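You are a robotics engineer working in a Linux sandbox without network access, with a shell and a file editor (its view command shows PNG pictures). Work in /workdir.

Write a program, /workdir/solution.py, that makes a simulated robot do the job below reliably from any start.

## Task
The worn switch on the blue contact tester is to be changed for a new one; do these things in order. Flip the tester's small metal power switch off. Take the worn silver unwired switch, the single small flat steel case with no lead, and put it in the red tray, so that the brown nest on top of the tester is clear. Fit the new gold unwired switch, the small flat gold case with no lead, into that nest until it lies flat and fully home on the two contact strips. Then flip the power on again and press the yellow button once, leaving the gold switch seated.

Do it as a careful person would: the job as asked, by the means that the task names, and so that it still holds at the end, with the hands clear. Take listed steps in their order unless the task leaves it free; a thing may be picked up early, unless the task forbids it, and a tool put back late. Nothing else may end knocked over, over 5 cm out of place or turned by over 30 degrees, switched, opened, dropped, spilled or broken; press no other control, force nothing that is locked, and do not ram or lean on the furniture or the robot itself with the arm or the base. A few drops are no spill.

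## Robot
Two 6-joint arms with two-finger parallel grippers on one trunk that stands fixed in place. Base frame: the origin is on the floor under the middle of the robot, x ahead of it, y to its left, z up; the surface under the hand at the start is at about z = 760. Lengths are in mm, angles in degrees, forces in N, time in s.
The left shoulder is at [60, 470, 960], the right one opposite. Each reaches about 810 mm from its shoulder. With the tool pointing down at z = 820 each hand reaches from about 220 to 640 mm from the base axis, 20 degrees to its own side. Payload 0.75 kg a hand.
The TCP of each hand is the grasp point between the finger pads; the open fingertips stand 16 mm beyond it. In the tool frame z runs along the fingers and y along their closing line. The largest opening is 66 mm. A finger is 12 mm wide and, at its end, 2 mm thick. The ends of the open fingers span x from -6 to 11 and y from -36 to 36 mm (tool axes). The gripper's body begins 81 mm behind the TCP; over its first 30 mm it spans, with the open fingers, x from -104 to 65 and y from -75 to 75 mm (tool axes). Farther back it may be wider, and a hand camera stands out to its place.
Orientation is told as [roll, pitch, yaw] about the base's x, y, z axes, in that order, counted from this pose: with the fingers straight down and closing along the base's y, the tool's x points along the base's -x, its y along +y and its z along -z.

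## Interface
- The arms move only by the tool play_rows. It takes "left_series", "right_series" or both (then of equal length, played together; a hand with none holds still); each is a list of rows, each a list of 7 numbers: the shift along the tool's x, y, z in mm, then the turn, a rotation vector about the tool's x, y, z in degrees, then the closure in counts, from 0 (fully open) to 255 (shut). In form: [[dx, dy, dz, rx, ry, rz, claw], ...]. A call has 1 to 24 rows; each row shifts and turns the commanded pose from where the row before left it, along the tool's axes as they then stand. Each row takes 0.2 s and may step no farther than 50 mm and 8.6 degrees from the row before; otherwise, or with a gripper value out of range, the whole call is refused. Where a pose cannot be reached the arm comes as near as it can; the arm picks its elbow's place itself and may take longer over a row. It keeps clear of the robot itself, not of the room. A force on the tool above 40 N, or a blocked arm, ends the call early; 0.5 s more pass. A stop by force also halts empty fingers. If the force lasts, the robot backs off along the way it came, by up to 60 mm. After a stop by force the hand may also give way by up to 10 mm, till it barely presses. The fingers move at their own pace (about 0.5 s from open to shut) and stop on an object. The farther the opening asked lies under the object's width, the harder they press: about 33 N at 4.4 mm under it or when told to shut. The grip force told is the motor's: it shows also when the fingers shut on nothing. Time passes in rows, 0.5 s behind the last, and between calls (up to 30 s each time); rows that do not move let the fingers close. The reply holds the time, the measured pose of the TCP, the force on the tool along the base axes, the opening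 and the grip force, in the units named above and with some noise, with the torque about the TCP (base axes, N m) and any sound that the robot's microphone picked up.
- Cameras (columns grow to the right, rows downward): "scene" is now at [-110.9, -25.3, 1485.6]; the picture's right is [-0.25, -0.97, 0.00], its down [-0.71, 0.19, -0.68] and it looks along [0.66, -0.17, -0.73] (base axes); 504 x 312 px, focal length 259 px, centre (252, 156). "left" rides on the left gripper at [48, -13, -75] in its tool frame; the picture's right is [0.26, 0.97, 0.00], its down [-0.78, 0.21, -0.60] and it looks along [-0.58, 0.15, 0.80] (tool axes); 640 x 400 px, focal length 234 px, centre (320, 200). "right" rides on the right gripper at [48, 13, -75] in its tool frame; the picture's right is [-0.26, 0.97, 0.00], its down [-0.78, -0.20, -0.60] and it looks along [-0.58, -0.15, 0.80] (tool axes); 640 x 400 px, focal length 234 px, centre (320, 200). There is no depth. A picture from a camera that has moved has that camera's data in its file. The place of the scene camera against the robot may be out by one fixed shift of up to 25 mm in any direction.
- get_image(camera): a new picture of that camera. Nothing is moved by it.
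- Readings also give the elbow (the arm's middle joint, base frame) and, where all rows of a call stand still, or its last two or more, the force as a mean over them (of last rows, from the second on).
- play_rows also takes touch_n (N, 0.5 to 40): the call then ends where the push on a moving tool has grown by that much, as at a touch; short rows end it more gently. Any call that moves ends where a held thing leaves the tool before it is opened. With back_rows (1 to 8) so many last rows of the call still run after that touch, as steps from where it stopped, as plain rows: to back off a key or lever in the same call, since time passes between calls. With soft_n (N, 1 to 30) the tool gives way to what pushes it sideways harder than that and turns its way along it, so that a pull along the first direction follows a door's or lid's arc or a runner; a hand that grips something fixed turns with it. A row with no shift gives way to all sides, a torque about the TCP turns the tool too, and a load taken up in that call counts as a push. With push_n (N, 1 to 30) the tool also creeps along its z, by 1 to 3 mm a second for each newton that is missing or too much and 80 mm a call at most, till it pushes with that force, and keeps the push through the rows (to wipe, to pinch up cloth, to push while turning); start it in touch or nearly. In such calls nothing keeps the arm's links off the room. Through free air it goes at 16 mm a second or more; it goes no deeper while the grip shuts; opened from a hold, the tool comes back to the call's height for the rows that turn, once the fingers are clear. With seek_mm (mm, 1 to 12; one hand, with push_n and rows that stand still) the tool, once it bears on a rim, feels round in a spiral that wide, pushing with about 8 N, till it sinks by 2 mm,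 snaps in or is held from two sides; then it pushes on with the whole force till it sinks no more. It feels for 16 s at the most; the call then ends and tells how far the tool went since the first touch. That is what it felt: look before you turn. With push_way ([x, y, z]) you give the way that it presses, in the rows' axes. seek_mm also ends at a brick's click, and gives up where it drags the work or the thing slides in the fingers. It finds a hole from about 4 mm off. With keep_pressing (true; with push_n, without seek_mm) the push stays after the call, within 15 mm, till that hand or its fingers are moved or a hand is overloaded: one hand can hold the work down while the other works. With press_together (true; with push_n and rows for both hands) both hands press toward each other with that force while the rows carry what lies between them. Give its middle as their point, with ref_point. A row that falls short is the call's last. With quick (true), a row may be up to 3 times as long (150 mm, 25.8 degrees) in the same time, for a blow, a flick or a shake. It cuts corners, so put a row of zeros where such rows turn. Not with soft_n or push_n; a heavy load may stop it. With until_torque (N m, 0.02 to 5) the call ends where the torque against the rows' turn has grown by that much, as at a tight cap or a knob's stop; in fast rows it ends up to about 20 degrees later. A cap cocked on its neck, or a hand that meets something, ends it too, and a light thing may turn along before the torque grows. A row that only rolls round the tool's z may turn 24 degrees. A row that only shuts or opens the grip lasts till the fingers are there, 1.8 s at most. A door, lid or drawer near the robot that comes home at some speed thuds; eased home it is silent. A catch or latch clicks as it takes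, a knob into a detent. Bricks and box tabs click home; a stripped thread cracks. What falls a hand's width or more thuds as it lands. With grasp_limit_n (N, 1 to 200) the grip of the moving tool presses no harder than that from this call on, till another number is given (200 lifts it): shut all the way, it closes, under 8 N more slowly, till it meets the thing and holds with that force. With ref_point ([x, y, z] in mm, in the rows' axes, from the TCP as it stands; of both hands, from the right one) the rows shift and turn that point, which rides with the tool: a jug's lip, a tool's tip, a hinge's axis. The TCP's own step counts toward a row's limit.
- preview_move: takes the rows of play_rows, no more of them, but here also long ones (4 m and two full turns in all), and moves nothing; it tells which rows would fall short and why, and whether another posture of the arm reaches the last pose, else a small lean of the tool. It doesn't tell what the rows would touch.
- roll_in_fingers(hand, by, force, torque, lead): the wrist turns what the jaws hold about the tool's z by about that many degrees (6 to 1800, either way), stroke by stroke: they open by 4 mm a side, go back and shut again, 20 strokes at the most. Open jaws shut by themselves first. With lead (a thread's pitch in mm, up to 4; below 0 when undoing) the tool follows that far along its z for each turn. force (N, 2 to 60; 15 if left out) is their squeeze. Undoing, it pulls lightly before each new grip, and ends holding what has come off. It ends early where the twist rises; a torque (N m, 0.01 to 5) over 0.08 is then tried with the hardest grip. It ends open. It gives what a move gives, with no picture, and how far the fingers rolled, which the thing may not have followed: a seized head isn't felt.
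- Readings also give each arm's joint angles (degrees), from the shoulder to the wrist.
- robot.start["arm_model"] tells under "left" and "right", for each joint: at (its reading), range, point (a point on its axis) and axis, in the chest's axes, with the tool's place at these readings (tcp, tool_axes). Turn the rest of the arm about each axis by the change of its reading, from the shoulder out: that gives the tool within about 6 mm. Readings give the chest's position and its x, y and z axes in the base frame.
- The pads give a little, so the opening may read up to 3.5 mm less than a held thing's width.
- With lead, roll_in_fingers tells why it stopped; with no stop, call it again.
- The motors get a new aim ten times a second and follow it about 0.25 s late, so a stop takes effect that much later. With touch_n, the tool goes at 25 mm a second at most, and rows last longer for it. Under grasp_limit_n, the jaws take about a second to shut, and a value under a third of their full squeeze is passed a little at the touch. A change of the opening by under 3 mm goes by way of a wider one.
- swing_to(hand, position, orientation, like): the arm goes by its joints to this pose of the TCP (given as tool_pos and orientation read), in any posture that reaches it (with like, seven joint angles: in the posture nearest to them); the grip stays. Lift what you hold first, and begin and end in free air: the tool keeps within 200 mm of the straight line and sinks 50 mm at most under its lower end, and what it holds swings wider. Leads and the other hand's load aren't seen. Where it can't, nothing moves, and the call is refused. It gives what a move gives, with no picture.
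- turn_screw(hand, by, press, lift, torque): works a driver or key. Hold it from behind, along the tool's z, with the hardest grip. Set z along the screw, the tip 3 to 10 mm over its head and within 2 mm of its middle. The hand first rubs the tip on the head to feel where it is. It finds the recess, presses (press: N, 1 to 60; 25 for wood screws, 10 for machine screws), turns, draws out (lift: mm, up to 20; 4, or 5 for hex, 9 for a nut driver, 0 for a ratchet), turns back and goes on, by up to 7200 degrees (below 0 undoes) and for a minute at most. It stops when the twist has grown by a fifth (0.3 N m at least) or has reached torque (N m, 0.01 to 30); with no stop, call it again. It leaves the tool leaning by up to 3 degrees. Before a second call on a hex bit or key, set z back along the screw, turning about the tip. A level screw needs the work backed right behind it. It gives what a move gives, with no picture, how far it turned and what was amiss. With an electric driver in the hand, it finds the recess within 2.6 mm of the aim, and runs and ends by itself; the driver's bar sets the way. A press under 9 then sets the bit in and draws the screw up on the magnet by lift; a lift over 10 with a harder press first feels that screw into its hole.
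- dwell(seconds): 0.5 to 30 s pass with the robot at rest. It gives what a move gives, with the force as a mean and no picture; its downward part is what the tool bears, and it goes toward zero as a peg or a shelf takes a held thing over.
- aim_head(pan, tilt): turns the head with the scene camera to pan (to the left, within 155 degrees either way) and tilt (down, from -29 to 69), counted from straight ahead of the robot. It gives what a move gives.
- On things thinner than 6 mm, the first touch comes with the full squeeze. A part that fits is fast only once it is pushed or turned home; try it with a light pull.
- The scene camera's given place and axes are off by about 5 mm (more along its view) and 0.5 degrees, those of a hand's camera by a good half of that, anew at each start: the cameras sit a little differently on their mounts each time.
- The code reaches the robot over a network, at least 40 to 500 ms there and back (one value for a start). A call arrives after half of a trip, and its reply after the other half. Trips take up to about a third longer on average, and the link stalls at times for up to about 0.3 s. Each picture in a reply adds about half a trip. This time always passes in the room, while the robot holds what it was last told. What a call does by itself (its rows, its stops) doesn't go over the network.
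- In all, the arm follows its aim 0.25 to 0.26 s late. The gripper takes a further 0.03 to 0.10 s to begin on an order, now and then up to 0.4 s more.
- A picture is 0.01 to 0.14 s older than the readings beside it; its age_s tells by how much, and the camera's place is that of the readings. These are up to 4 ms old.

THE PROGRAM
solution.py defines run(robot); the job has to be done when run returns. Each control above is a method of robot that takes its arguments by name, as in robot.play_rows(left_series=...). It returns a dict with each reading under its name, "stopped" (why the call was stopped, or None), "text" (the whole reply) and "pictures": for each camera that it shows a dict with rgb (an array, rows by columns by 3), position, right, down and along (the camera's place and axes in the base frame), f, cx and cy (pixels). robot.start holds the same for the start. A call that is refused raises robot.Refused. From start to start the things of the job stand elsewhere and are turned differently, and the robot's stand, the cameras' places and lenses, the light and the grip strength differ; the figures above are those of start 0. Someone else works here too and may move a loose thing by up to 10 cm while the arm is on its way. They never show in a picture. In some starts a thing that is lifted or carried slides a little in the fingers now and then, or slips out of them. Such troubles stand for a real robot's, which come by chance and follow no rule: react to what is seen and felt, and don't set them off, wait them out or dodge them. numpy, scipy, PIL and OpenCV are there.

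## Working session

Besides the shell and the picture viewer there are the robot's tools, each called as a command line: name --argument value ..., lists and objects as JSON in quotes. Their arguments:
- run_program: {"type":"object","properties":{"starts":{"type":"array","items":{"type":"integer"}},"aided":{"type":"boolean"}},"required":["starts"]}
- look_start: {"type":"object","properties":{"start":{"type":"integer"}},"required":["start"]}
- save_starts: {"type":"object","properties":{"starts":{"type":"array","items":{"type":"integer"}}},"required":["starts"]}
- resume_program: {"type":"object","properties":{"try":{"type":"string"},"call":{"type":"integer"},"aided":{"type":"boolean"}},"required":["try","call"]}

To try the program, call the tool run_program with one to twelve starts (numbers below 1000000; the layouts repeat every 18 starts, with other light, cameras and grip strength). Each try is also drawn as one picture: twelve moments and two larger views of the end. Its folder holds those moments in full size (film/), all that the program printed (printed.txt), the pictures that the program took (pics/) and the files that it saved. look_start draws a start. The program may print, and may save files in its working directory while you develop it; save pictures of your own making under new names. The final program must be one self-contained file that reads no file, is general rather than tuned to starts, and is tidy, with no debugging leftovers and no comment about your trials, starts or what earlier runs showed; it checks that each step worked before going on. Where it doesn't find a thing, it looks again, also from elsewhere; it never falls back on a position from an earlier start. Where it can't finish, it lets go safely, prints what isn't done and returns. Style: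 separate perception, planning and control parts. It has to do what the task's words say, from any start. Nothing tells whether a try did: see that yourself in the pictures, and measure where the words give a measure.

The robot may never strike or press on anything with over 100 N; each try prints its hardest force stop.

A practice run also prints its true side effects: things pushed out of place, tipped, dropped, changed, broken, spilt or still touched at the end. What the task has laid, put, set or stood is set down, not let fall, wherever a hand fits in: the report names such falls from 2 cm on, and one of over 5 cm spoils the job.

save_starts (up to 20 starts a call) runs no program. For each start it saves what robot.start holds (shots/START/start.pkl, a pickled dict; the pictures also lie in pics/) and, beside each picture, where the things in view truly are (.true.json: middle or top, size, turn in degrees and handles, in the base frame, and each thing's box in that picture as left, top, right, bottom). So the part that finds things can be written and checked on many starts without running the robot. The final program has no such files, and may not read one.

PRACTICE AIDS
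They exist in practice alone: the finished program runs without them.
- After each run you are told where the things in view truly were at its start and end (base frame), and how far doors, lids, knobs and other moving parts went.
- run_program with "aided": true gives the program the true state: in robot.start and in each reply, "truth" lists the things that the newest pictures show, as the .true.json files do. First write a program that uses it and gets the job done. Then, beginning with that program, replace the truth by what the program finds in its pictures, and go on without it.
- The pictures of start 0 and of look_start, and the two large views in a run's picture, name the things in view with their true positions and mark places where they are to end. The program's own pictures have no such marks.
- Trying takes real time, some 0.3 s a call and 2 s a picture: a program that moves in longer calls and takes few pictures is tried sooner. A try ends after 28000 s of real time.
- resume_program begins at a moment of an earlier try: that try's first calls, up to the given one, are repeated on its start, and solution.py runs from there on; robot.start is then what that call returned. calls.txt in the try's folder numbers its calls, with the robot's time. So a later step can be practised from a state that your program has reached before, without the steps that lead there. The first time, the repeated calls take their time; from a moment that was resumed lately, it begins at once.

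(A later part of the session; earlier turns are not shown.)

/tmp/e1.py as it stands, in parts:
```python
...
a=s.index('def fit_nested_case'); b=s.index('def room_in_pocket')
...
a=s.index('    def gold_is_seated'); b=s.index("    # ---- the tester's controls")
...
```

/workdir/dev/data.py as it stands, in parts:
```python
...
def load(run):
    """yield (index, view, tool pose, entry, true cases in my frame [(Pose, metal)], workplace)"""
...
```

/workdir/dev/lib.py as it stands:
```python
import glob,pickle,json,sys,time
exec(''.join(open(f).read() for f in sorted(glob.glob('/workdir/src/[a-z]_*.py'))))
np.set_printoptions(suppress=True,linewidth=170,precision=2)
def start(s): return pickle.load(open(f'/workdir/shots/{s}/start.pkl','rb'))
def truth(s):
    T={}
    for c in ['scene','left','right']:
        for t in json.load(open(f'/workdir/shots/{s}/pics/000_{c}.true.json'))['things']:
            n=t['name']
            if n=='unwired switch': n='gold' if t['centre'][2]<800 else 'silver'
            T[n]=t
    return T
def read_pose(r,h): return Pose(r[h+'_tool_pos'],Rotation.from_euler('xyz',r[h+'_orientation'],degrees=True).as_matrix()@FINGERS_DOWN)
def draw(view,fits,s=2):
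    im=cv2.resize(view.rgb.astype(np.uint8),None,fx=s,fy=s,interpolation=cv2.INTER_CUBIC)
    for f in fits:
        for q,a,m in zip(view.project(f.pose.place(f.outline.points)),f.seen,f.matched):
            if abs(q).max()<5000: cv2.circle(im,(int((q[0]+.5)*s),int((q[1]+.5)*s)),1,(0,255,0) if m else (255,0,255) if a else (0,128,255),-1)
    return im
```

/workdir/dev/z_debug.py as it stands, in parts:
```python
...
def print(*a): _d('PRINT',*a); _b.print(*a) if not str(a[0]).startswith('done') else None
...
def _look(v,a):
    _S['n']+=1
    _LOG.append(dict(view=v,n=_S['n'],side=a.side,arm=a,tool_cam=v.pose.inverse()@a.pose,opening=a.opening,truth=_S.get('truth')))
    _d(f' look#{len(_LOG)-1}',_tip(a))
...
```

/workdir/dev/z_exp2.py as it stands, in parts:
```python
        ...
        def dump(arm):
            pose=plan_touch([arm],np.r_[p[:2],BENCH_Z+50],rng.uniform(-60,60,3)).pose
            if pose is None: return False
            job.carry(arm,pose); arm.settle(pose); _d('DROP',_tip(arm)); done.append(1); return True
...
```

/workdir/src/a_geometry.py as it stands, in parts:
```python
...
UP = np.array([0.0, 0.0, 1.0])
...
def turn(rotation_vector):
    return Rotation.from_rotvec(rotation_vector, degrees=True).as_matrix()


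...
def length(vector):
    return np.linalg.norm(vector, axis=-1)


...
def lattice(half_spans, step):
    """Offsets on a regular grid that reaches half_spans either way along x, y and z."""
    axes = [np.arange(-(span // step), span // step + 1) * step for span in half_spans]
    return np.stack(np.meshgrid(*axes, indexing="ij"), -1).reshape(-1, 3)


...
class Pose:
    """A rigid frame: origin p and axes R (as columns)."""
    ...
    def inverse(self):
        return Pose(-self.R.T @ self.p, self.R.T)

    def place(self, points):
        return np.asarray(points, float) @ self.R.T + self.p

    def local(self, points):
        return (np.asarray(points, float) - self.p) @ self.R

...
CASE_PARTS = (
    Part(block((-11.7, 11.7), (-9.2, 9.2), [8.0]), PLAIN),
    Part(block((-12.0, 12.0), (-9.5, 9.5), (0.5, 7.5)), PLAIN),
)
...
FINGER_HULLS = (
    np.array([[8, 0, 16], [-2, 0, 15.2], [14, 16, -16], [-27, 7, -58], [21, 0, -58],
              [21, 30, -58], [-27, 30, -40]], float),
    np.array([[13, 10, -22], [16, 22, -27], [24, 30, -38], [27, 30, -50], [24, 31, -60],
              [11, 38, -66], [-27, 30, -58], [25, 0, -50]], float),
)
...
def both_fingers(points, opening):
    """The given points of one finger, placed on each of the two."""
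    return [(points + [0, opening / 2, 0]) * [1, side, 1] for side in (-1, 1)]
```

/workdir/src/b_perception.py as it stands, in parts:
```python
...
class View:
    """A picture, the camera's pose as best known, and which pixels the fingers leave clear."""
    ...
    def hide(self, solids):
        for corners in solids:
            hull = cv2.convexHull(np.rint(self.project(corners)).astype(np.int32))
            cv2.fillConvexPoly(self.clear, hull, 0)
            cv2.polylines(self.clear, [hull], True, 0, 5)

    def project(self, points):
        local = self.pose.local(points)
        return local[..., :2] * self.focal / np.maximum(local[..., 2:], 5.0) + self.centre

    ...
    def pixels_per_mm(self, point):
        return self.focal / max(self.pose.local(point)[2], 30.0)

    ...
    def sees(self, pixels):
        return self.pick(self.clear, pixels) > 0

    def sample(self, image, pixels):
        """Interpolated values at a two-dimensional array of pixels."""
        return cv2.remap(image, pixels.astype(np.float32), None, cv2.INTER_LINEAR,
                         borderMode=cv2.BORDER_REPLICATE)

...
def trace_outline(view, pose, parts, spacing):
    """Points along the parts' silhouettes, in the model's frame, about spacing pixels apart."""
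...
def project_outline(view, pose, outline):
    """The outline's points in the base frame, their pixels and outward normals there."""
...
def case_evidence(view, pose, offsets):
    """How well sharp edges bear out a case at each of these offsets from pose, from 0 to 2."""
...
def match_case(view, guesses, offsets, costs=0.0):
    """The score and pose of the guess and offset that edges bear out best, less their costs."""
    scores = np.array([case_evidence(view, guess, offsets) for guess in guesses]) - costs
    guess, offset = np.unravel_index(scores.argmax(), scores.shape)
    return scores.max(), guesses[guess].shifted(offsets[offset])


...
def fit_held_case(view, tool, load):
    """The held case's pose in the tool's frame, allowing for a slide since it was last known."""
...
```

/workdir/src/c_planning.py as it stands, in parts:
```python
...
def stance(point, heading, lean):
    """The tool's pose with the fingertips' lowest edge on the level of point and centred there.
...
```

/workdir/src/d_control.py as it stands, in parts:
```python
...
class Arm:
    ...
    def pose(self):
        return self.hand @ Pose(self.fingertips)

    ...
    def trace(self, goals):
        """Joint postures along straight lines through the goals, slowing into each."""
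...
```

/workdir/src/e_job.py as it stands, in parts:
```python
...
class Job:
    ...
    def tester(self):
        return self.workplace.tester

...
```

View /workdir/runs/030_start55/film.png

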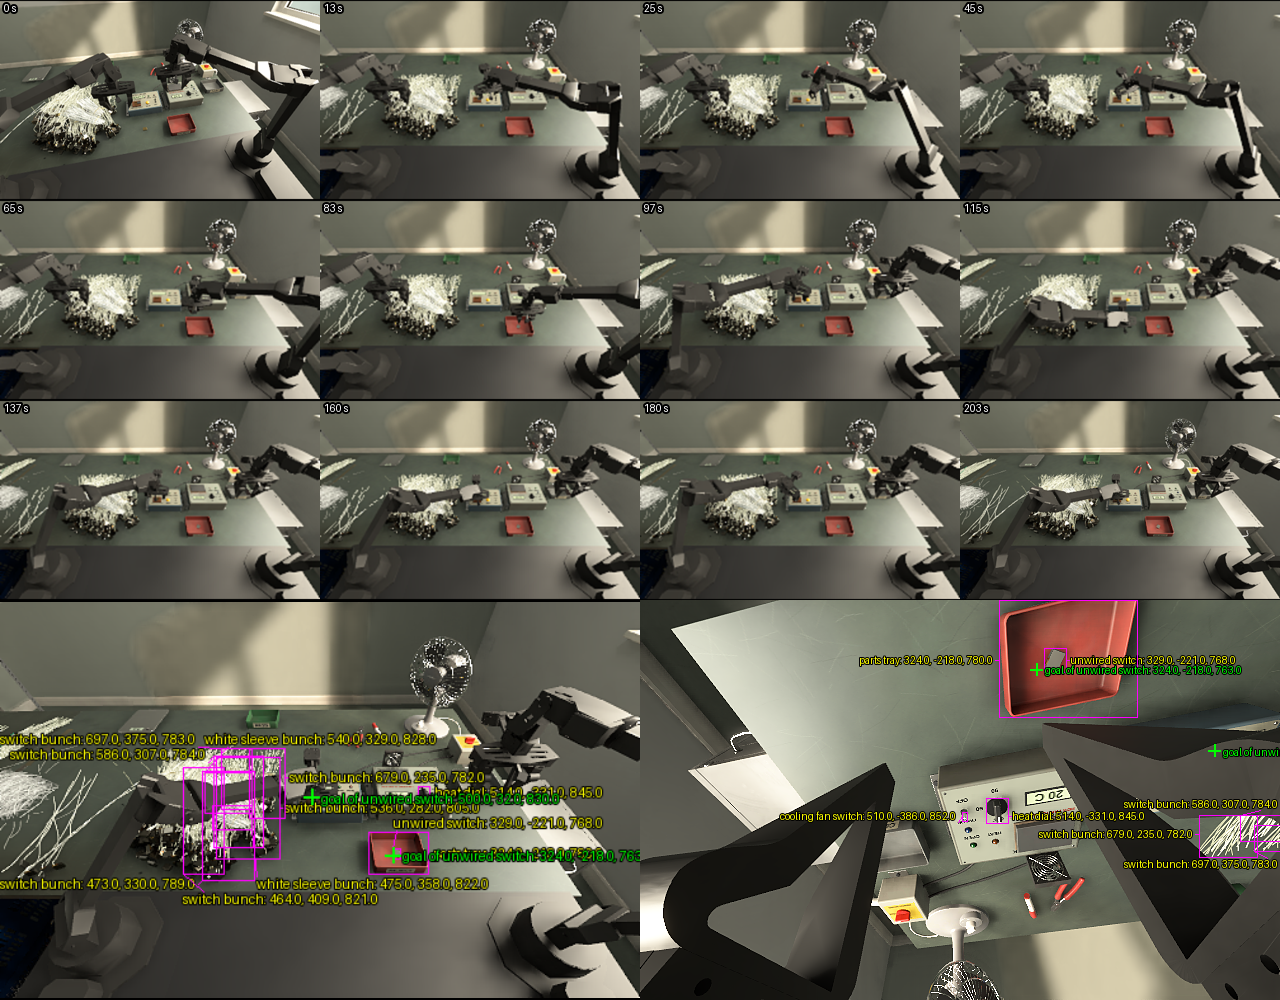

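```bash
cd /workdir && grep -E "look#|held" runs/030_start42/trace.txt | grep -B1 held | cut -c1-140 | grep -v '^--' | paste - - | cut -c1-190; cat dev/m2.py dev/crop2.py
```

```text
 look#20 l tip[-2.7 -0.3 25.7] h-2 l31 w22.6	  held [ 5.5  0.  21.4] -> [ 5.9 -0.6 20.6] [-0.1  5.3  0.3]  [-4.2 -2.  20.9] y89.6 t6.5 
 look#21 l tip[ 0.2  1.8 12.1] h-1 l32 w22.6	  held [ 5.9 -0.6 20.6] -> [ 5.9 -0.5 21.1] [ 0.  -0.1  0.2]  [0.1 1.1 6.3] y89.8 t6.1 
 look#22 l tip[1.  0.8 3.7] h-1 l32 w22.6	  held [ 5.9 -0.5 21.1] -> [ 6.2 -0.1 19.1] [-0.  -0.7  0.2]  [ 0.   0.8 -0.7] y89.3 t4.4 
 look#29 l tip[-1.3  0.2 29.1] h-2 l32 w22.6	  held [ 4.7  0.  21. ] -> [12.4  0.2 21.2] [-0. 18.  0.]  [-6.4  0.5 19.4] y89.7 t18.2 
 look#30 l tip[ 5.9  0.1 18. ] h-2 l32 w22.6	  held [12.4  0.2 21.2] -> [13.8 -0.1 21.7] [-0.  -0.7  0. ]  [-0.3 -0.1  7.6] y89.8 t17.1 
 look#31 l tip[ 7.9 -1.3  4.5] h-2 l32 w22.6	  held [13.8 -0.1 21.7] -> [13.7  0.3 21.7] [-0.  -0.3 -0.1]  [ 1.7 -1.2 -6.2] y90.0 t16.4 
 look#32 l tip[14.5  0.9  4. ] h-2 l33 w22.6	  held [16.8 -0.7 13.2] -> [17.7 -0.8 13.6] [-0.  -0.9  0. ]  [ 0.6  0.3 -1.6] y90.0 t15.3 
 look#40 l tip[ 0.9  0.9 26.7] h-2 l32 w22.6	  held [ 6.5  0.  19.6] -> [ 6.9 -0.5 19.9] [-0.   6.   0.1]  [-0.3  0.4 21.5] y89.7 t6.0 
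 look#41 l tip[ 2.6  0.7 14.8] h-1 l32 w22.6	  held [ 6.9 -0.5 19.9] -> [ 7.7 -0.3 19.9] [0.  0.6 0. ]  [0.8 0.2 9. ] y90.0 t6.5 
 look#42 l tip[ 3.2 -1.9  4.9] h-2 l32 w22.6	  held [ 7.7 -0.3 19.9] -> [ 5.1 -0.1 20.4] [ 0.   0.2 -0.1]  [ 3.6 -1.8  0.1] y89.8 t6.2 
 look#43 l tip[2.9 0.5 2.9] h-2 l32 w22.6	  held [ 6.2 -0.4 17.9] -> [ 7.2 -0.3 17.3] [ 0.  -0.7  0.1]  [ 0.1 -0.1 -0.6] y89.4 t5.5 
 look#50 l tip[-3.2 -1.9 28.1] h-2 l32 w22.6	  held [ 6.   0.  22.3] -> [13.1  0.5 24.2] [-0.  12.4  0.1]  [-7.8 -1.4 15.4] y89.7 t12.6 
 look#51 l tip[ 3.4 -0.4 16.4] h-2 l32 w22.6	  held [13.1  0.5 24.2] -> [13.8  0.7 23.7] [-0.  -1.  -0.1]  [-1.6  0.2  4.5] y89.2 t11.6 
 look#52 l tip[ 6.8 -0.5  5.2] h-1 l33 w22.6	  held [13.8  0.7 23.7] -> [13.6  0.6 23.2] [-0.   0.8  0.1]  [ 1.4  0.  -6.7] y90.0 t11.5 
 look#53 l tip[14.6  0.3  5. ] h-2 l33 w22.6	  held [16.9 -0.5 13.9] -> [18.7 -0.5 13.6] [ 0.   5.8 -0.5]  [ 0.3  0.3 -1.7] y89.5 t17.5 
 look#60 l tip[-0.1  1.  30. ] h-1 l32 w22.6	  held [ 6.7  0.  21.7] -> [ 7.8  0.1 22. ] [ 0.  6. -0.]  [-0.6  1.4 22.5] y89.9 t5.8 
 look#61 l tip[ 0.5 -0.8 15.3] h-1 l32 w22.6	  held [ 7.8  0.1 22. ] -> [ 8.  -0.2 22. ] [ 0.  -0.3  0.1]  [-0.9 -1.3  7.4] y90.1 t5.8 
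 look#62 l tip[2.1 0.1 4.2] h-2 l33 w22.6	  held [ 8.  -0.2 22. ] -> [ 8.2  0.1 22. ] [ 0.  -0.2 -0.4]  [ 1.   0.4 -3.6] y89.4 t4.7 
 look#63 l tip[ 5.3 -2.6  4. ] h-2 l32 w22.6	  held [10.2 -0.5 17.3] -> [ 9.3 -0.9 16.8] [-0.  -0.5 -0.2]  [ 0.4 -3.3  0.1] y90.2 t4.7 
 look#64 l tip[4.6 0.6 4.2] h-2 l32 w22.6	  held [ 8.7 -0.7 18.1] -> [ 8.5 -1.  18.1] [ 0.  -0.3  0. ]  [ 0.9 -0.5 -0.5] y90.3 t4.4 
import pickle,numpy as np,cv2,sys
L=pickle.load(open(sys.argv[1]+'/log.pkl','rb'))
idx=[int(a) for a in sys.argv[2].split(',')]; sc=float(sys.argv[3]); nc=int(sys.argv[4])
ims=[]
for i in idx:
    im=np.ascontiguousarray(L[i]['rgb'][::-1,::-1,::-1]); im=cv2.resize(im,None,fx=sc,fy=sc,interpolation=cv2.INTER_AREA if sc<1 else cv2.INTER_CUBIC)
    cv2.putText(im,str(i),(5,20),0,0.7,(0,255,255),2); ims.append(im)
while len(ims)%nc: ims.append(ims[0]*0)
cv2.imwrite('dev/a.png',np.vstack([np.hstack(ims[i:i+nc]) for i in range(0,len(ims),nc)]))
exec(open('/workdir/dev/lib.py').read())
L=pickle.load(open(sys.argv[1]+'/log.pkl','rb')); T=Pose(*pickle.load(open(sys.argv[1]+'/tester.pkl','rb')))
idx=eval(sys.argv[2]); pt=T.place([float(a) for a in sys.argv[3].split(',')]); half=float(sys.argv[4]); nc=int(sys.argv[5]); S=int(sys.argv[6])//2
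ims=[]
for i in idx:
    e=L[i]; cam=Pose(*e['pose']); l=cam.local(pt); px=l[:2]*e['f']/l[2]+e['c']; h=half*e['f']/l[2]
    if l[2]<0 or not(0<px[0]<640 and 0<px[1]<400): continue
    s=S/h; M=np.array([[-s,0,S+s*px[0]],[0,-s,S+s*px[1]]])
    im=cv2.warpAffine(np.ascontiguousarray(e['rgb'][:,:,::-1]),M,(2*S,2*S),flags=cv2.INTER_CUBIC)
    cv2.putText(im,str(i),(5,20),0,0.7,(0,255,255),2); ims.append(im)
while len(ims)%nc: ims.append(ims[0]*0)
cv2.imwrite('dev/a.png',np.vstack([np.hstack(ims[i:i+nc]) for i in range(0,len(ims),nc)]))
```

```bash
cd /workdir && cat > dev/crop3.py <<'EOF'
# crops round the held case, with the fitted outline: crop3.py run idx,list ncols size
exec(open('/workdir/dev/lib.py').read())
import re
run=sys.argv[1]; L=pickle.load(open(run+'/log.pkl','rb')); nc=int(sys.argv[3]); S=int(sys.argv[4])//2
ims=[]
for i in eval(sys.argv[2]):
    e=L[i]; cam=Pose(*e['tool_cam']).inverse(); l=cam.local([6,0,16]); px=l[:2]*e['f']/l[2]+e['c']; h=26*e['f']/l[2]
    s=S/h; M=np.array([[-s,0,S+s*px[0]],[0,-s,S+s*px[1]]])
    im=cv2.warpAffine(np.ascontiguousarray(e['rgb'][:,:,::-1]),M,(2*S,2*S),flags=cv2.INTER_CUBIC)
    cv2.putText(im,str(i),(5,20),0,0.7,(0,255,255),2); ims.append(im)
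while len(ims)%nc: ims.append(ims[0]*0)
cv2.imwrite('dev/a.png',np.vstack([np.hstack(ims[i:i+nc]) for i in range(0,len(ims),nc)]))
EOF
python3 dev/crop3.py runs/030_start42 '[20,21,22,29,30,31,32,40,41,42,43,50]' 4 320
```

```text
(no output)
```

View /workdir/dev/a.png

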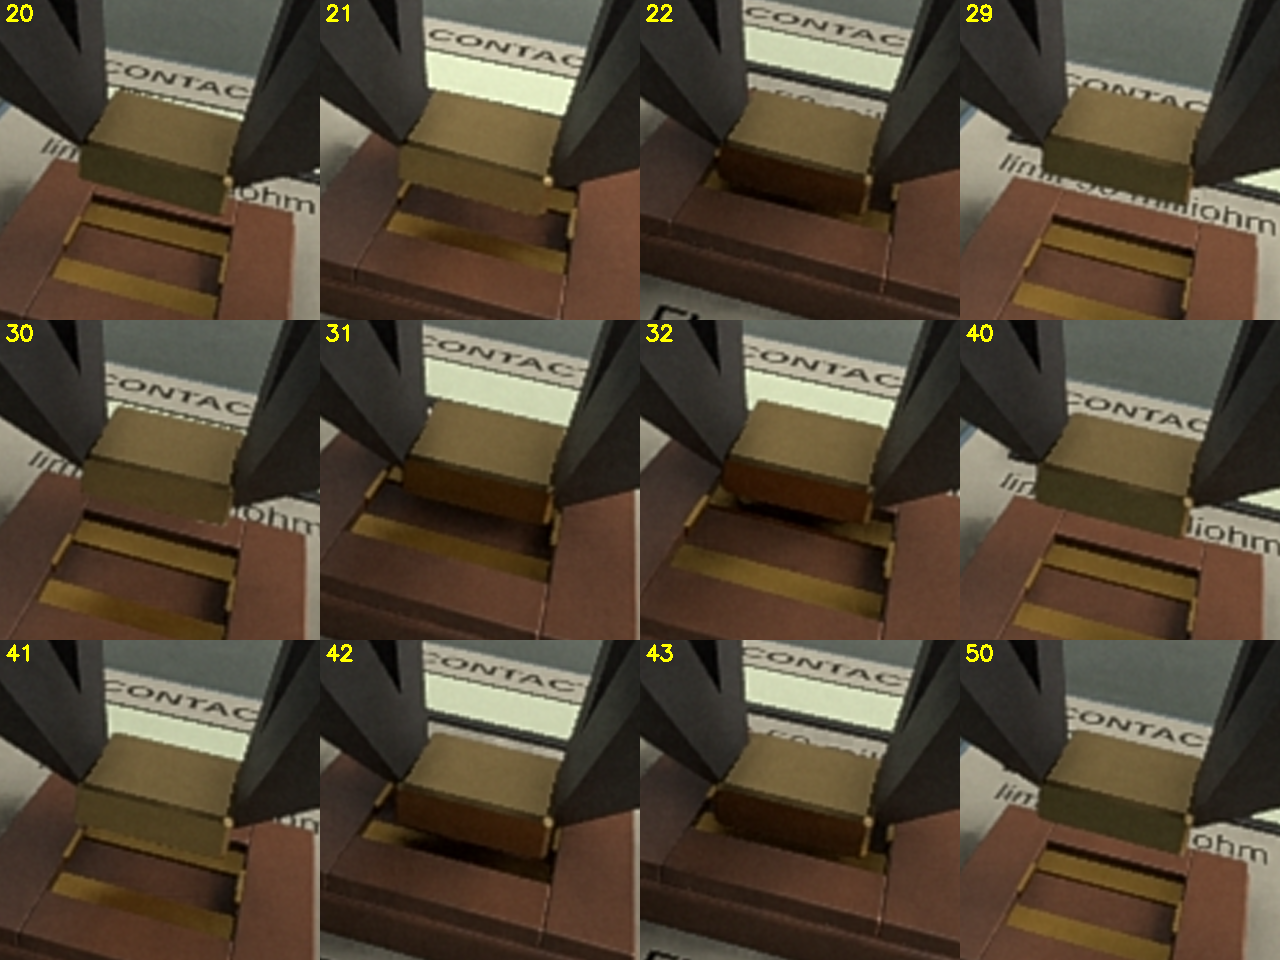

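```bash
cd /workdir && cat > dev/t50.py <<'EOF'
exec(open('/workdir/dev/lib.py').read())
run='runs/030_start42'; L=pickle.load(open(run+'/log.pkl','rb')); S=200
def held_view(e):
    v=View(dict(rgb=e['rgb'],f=e['f'],cx=e['c'][0]+.5,cy=e['c'][1]+.5),Pose(*e['tool_cam']).inverse())
    v.hide([f for h in FINGER_HULLS for f in both_fingers(h,e['opening'])]); return v
ims=[]
for i,p in((29,[4.7,0,21]),(50,[6,0,22.3]),(40,[6.5,0,19.6])):
    e=L[i]; v=held_view(e)
    tool=stance(np.zeros(3),0,32); load=Pose(p,tool.R.T@turn(UP*90))
    px=v.project(np.array([6,0,16.])); h=26*v.pixels_per_mm([6,0,16.]); s=S/h; M=np.array([[-s,0,S+s*px[0]],[0,-s,S+s*px[1]]])
    fit=fit_held_case(v,Pose([0,0,0]),load)
    offsets=lattice((3,0.5,2),0.5); mid=4*UP
    near=match_case(v,[Pose(load.place(mid),turn([0,t,0])@load.R)@Pose(-mid) for t in(-6,0,6)],offsets)
    for c in(load,near[1],fit):
        im=cv2.warpAffine(np.ascontiguousarray((e['rgb'][:,:,::-1]*np.where(v.clear,1.5,0.7)[...,None]).clip(0,255).astype(np.uint8)),M,(2*S,2*S),flags=cv2.INTER_CUBIC)
        o=trace_outline(v,c,CASE_PARTS,2.5*v.pixels_per_mm(c.p)); pts,pix,n=project_outline(v,c,o)
        st=length(v.sample(v.detail,(pix+1.5*n)[None])-v.sample(v.detail,(pix-1.5*n)[None]))[0]
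        for q,a,b in zip(pix,st,v.sees(pix)): cv2.circle(im,tuple(int(x) for x in M@[*q,1]),2,(255,0,0) if not b else (0,255,0) if a>0.1 else (0,0,255),-1)
        cv2.putText(im,f'{i} {case_evidence(v,c,np.zeros((1,3)))[0]:.2f} {c.p}',(5,20),0,0.55,(0,255,255),2); ims.append(im)
cv2.imwrite('dev/a.png',np.vstack([np.hstack(ims[i:i+3]) for i in range(0,9,3)]))
EOF
python3 dev/t50.py
```

```text
(no output)
```

View /workdir/dev/a.png

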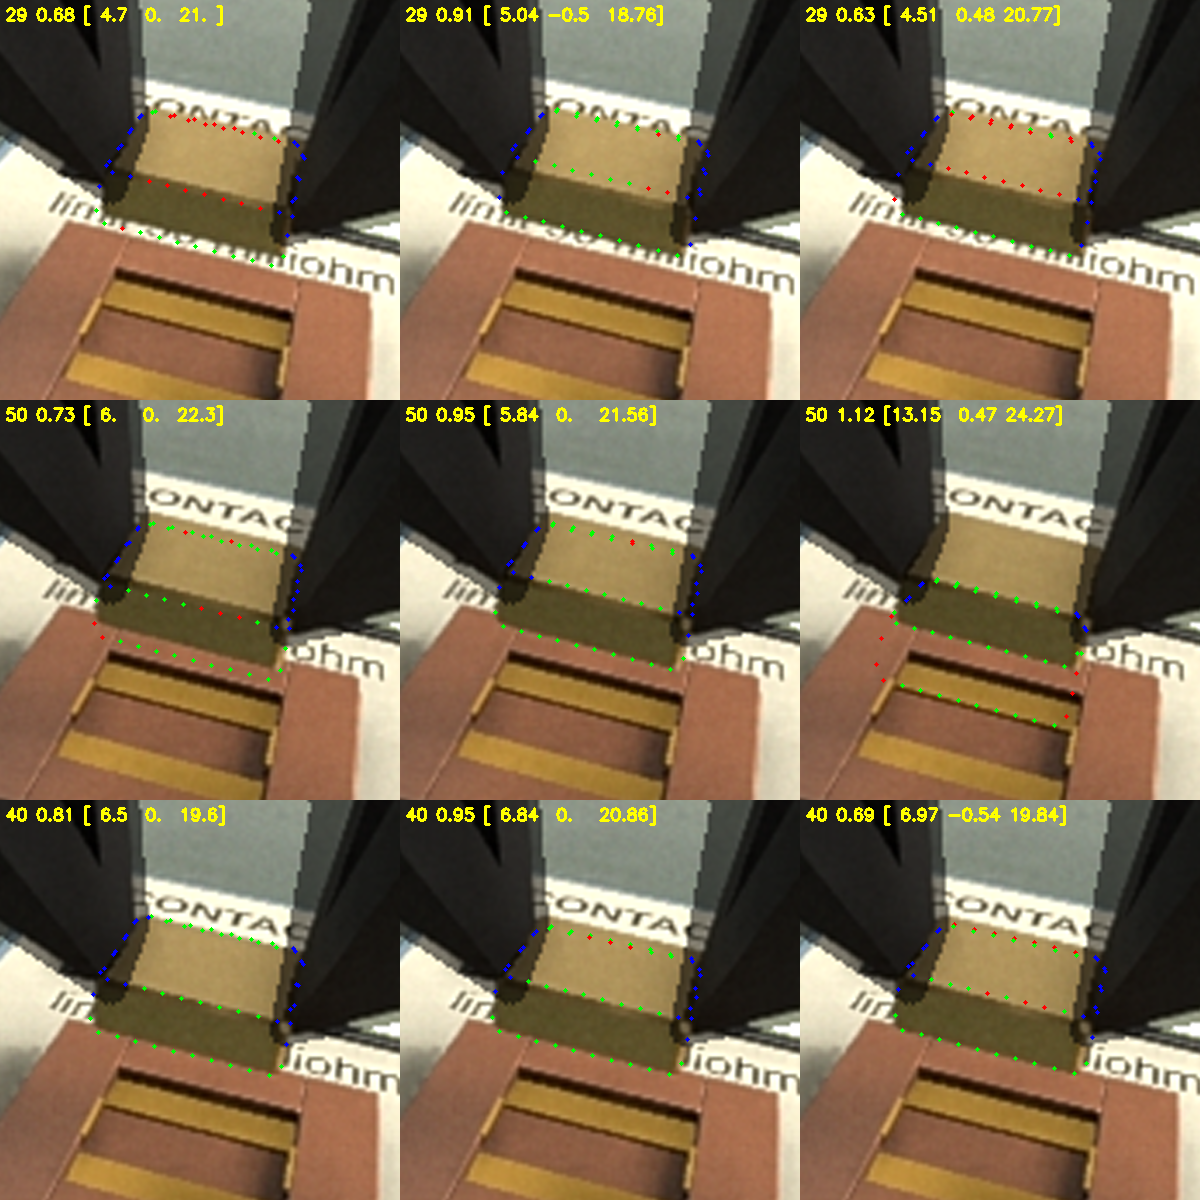

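```bash
cd /workdir && cat dev/lib.py | head -20; for d in runs/*; do [ -f $d/log.pkl ] && echo "$(basename $d) $(grep -c held $d/trace.txt) $(grep held $d/trace.txt | grep -c TRUE)"; done | awk '$2>0' | tr '\n' ';'; grep held runs/029_start17/trace.txt | head -5; python3 - <<'EOF'
import pickle
L=pickle.load(open('/workdir/runs/029_start17/log.pkl','rb'))
print(L[20]['truth'])
EOF
```

```text
import glob,pickle,json,sys,time
exec(''.join(open(f).read() for f in sorted(glob.glob('/workdir/src/[a-z]_*.py'))))
np.set_printoptions(suppress=True,linewidth=170,precision=2)
def start(s): return pickle.load(open(f'/workdir/shots/{s}/start.pkl','rb'))
def truth(s):
    T={}
    for c in ['scene','left','right']:
        for t in json.load(open(f'/workdir/shots/{s}/pics/000_{c}.true.json'))['things']:
            n=t['name']
            if n=='unwired switch': n='gold' if t['centre'][2]<800 else 'silver'
            T[n]=t
    return T
def read_pose(r,h): return Pose(r[h+'_tool_pos'],Rotation.from_euler('xyz',r[h+'_orientation'],degrees=True).as_matrix()@FINGERS_DOWN)
def draw(view,fits,s=2):
    im=cv2.resize(view.rgb.astype(np.uint8),None,fx=s,fy=s,interpolation=cv2.INTER_CUBIC)
    for f in fits:
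        for q,a,m in zip(view.project(f.pose.place(f.outline.points)),f.seen,f.matched):
            if abs(q).max()<5000: cv2.circle(im,(int((q[0]+.5)*s),int((q[1]+.5)*s)),1,(0,255,0) if m else (255,0,255) if a else (0,128,255),-1)
    return im
012_start2 3 0;013_start2 3 0;013_start3 3 0;015_start0 3 0;015_start1 24 0;015_start4 13 0;015_start5 4 0;015_start8 6 0;017_start1 15 15;017_start5 3 3;017_start6 3 3;017_start9 3 3;018_start10 4 4;018_start12 3 3;018_start13 3 3;018_start14 3 3;018_start7 3 3;019_start11 3 3;019_start14 3 3;019_start15 3 3;019_start16 4 4;020_start16 4 4;020_start17 3 3;020_start20 10 9;020_start22 5 5;020_start26 3 3;021_start22 4 3;022_start0 15 15;022_start22 15 15;022_start6 18 18;027_start19 3 0;027_start21 3 0;027_start23 3 0;027_start24 3 0;027_start25 3 0;027_start27 4 0;028_start28 3 0;028_start29 3 0;028_start30 4 0;028_start31 4 0;028_start32 3 0;028_start33 3 0;028_start34 6 0;028_start35 3 0;028_start36 4 0;028_start37 4 0;028_start38 3 0;028_start39 4 0;029_start17 16 16;029_start21 16 16;029_start26 16 16;029_start36 16 16;030_start40 3 0;030_start41 3 0;030_start42 20 0;030_start43 8 0;030_start44 18 0;030_start45 3 0;030_start46 3 0;030_start47 4 0;030_start48 8 0;030_start49 4 0;030_start50 3 0;  held [ 6.4  0.  20.4] -> [ 7.7  0.2 20.7] [-0.   5.6  0.1]  [-4.9 -1.  20.9] y90.2 t6.1 TRUE[-3. -1. 21.  0.]
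  held [ 7.7  0.2 20.7] -> [ 6.2 -0.  20.7] [-0.  -0.2  0. ]  [-4.3 -1.   8.7] y90.3 t6.3 TRUE[-3. -1.  8.  0.]
  held [ 8.1  0.  19.9] -> [ 8.9  0.5 19.7] [-0.   5.9  0.1]  [ 1.1  0.8 23.5] y90.3 t6.4 TRUE[ 2.  1. 24.  0.]
  held [ 8.9  0.5 19.7] -> [ 7.9 -0.1 19.7] [-0.  -0.3  0.1]  [-0.7 -1.2  7.6] y89.9 t6.6 TRUE[ 0. -1.  8.  0.]
  held [ 6.5  0.  20.7] -> [ 5.4  0.5 20.3] [-0.   4.7  0.2]  [ 1.2  1.8 22.4] y90.2 t5.0 TRUE[ 2.  2. 22.  1.]
[{'name': 'unwired switch', 'centre': [354.0, -188.0, 768.0], 'size': [24.0, 19.0, 8.0], 'yaw': -60.0, 'tilt': 0, 'foot_top_z': [764.0, 772.0]}, {'name': 'unwired switch', 'centre': [497.0, 31.0, 844.0], 'size': [24.0, 19.0, 8.0], 'yaw': -90.0, 'tilt': 0, 'foot_top_z': [840.0, 848.0]}, {'name': 'tester nest', 'top': [500.0, 32.0, 830.0], 'size': [30.0, 25.0], 'yaw': -90.0}, {'name': 'parts tray', 'centre': [355.0, -188.0, 780.0], 'size': [150.0, 120.0, 40.0], 'yaw': 159.0, 'tilt': 0, 'foot_top_z': [760.0, 800.0]}]grep: runs/004_start0/trace.txt: No such file or directory
grep: runs/004_start0/trace.txt: No such file or directory
grep: runs/005_start0/trace.txt: No such file or directory
grep: runs/005_start0/trace.txt: No such file or directory
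grep: runs/006_start0/trace.txt: No such file or directory
grep: runs/006_start0/trace.txt: No such file or directory
grep: runs/007_start0/trace.txt: No such file or directory
grep: runs/007_start0/trace.txt: No such file or directory
grep: runs/007_start18/trace.txt: No such file or directory
grep: runs/007_start18/trace.txt: No such file or directory
grep: runs/010_start0/trace.txt: No such file or directory
grep: runs/010_start0/trace.txt: No such file or directory
grep: runs/011_start1/trace.txt: No such file or directory
grep: runs/011_start1/trace.txt: No such file or directory
grep: runs/011_start2/trace.txt: No such file or directory
grep: runs/011_start2/trace.txt: No such file or directory
```

```bash
cd /workdir && cat > dev/held_data.py <<'EOF'
exec(open('/workdir/dev/lib.py').read())
import re,os
def held_view(e):
    v=View(dict(rgb=e['rgb'],f=e['f'],cx=e['c'][0]+.5,cy=e['c'][1]+.5),Pose(*e['tool_cam']).inverse())
    v.hide([f for h in FINGER_HULLS for f in both_fingers(h,e['opening'])]); return v
def collect(pats):
    out=[]
    for run in sorted(sum((glob.glob('runs/'+p+'_start*') for p in pats),[])):
        if not os.path.exists(run+'/trace.txt'): continue
        L=pickle.load(open(run+'/log.pkl','rb')); T=Pose(*pickle.load(open(run+'/tester.pkl','rb'))); seat=0; touch=None
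        for l in open(run+'/trace.txt'):
            if m:=re.match(r'\s*grip 0 .* l(\d+) w(\S+)',l): lean,w=float(m[1]),float(m[2]); first=None; seat+=1; k=0
            if m:=re.match(r' look#(\d+)',l): i=int(m[1])
            if l.startswith('   move'): touch=None
            if m:=re.match(r'  touch ([\d.]+)',l): touch=float(m[1])
            if m:=re.match(r'  held \[(.*?)\] -> \[(.*?)\].*\[(.*?)\] y(\S+) t(\S+)',l):
                if first is None: first=np.array(m[1].split(),float)
                e=L[i]; tool=T.inverse()@Pose(*e['pose'])@Pose(*e['tool_cam'])
                t=re.search(r'TRUE\[(.*)\]',l)
                out.append(dict(run=run[5:],i=i,seat=seat,k=k,e={**e,'truth':None},tool=tool,load=Pose(first,stance(np.zeros(3),0,lean).R.T@turn(UP*90*(w>20.2))),w=w,lean=lean,old=np.array(m[3].split(),float),true=t and np.array(t[1].split(),float),touch=touch)); k+=1
    return out
if __name__=='__main__' and len(sys.argv)>1 and sys.argv[0].endswith('held_data.py'):
    D=collect(sys.argv[1:]); pickle.dump([{**d,'tool':(d['tool'].p,d['tool'].R),'load':(d['load'].p,d['load'].R)} for d in D],open('/tmp/held.pkl','wb')); print(len(D))
def held():
    return [{**d,'tool':Pose(*d['tool']),'load':Pose(*d['load'])} for d in pickle.load(open('/tmp/held.pkl','rb'))]
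EOF
python3 dev/held_data.py 017 018 019 020 021 022 027 028 029 030 && cat > dev/t51.py <<'EOF'
exec(open('/workdir/dev/held_data.py').read())
D=held(); ims=[]; seen=set()
for d in D:
    if d['k'] not in(0,2) or (d['run'],d['k']) in seen: continue
    seen.add((d['run'],d['k']))
    v=held_view(d['e']); mid=d['load'].place(4*UP); s=(mid-v.pose.p)*[1,0,1]; s/=length(s); ac=np.array([s[2],0,-s[0]])
    g=mid+np.arange(-22,22,0.3)[:,None,None]*ac+np.arange(-8,8,0.3)[None,:,None]*[0,1,0]
    px=v.project(g); im=v.sample(v.rgb,px)*np.where(v.sees(px),1,0.6)[...,None]
    im=np.ascontiguousarray(np.pad(im.astype(np.uint8)[:,:,::-1],((12,0),(0,4),(0,0))))
    cv2.putText(im,d['run'][1:3]+'.'+d['run'][9:],(0,10),0,0.38,(0,255,255),1); ims.append(im)
nc=22
while len(ims)%nc: ims.append(ims[0]*0)
cv2.imwrite('dev/a.png',np.vstack([np.hstack(ims[i:i+nc]) for i in range(0,len(ims),nc)]))
EOF
python3 dev/t51.py
```

```text
331
```

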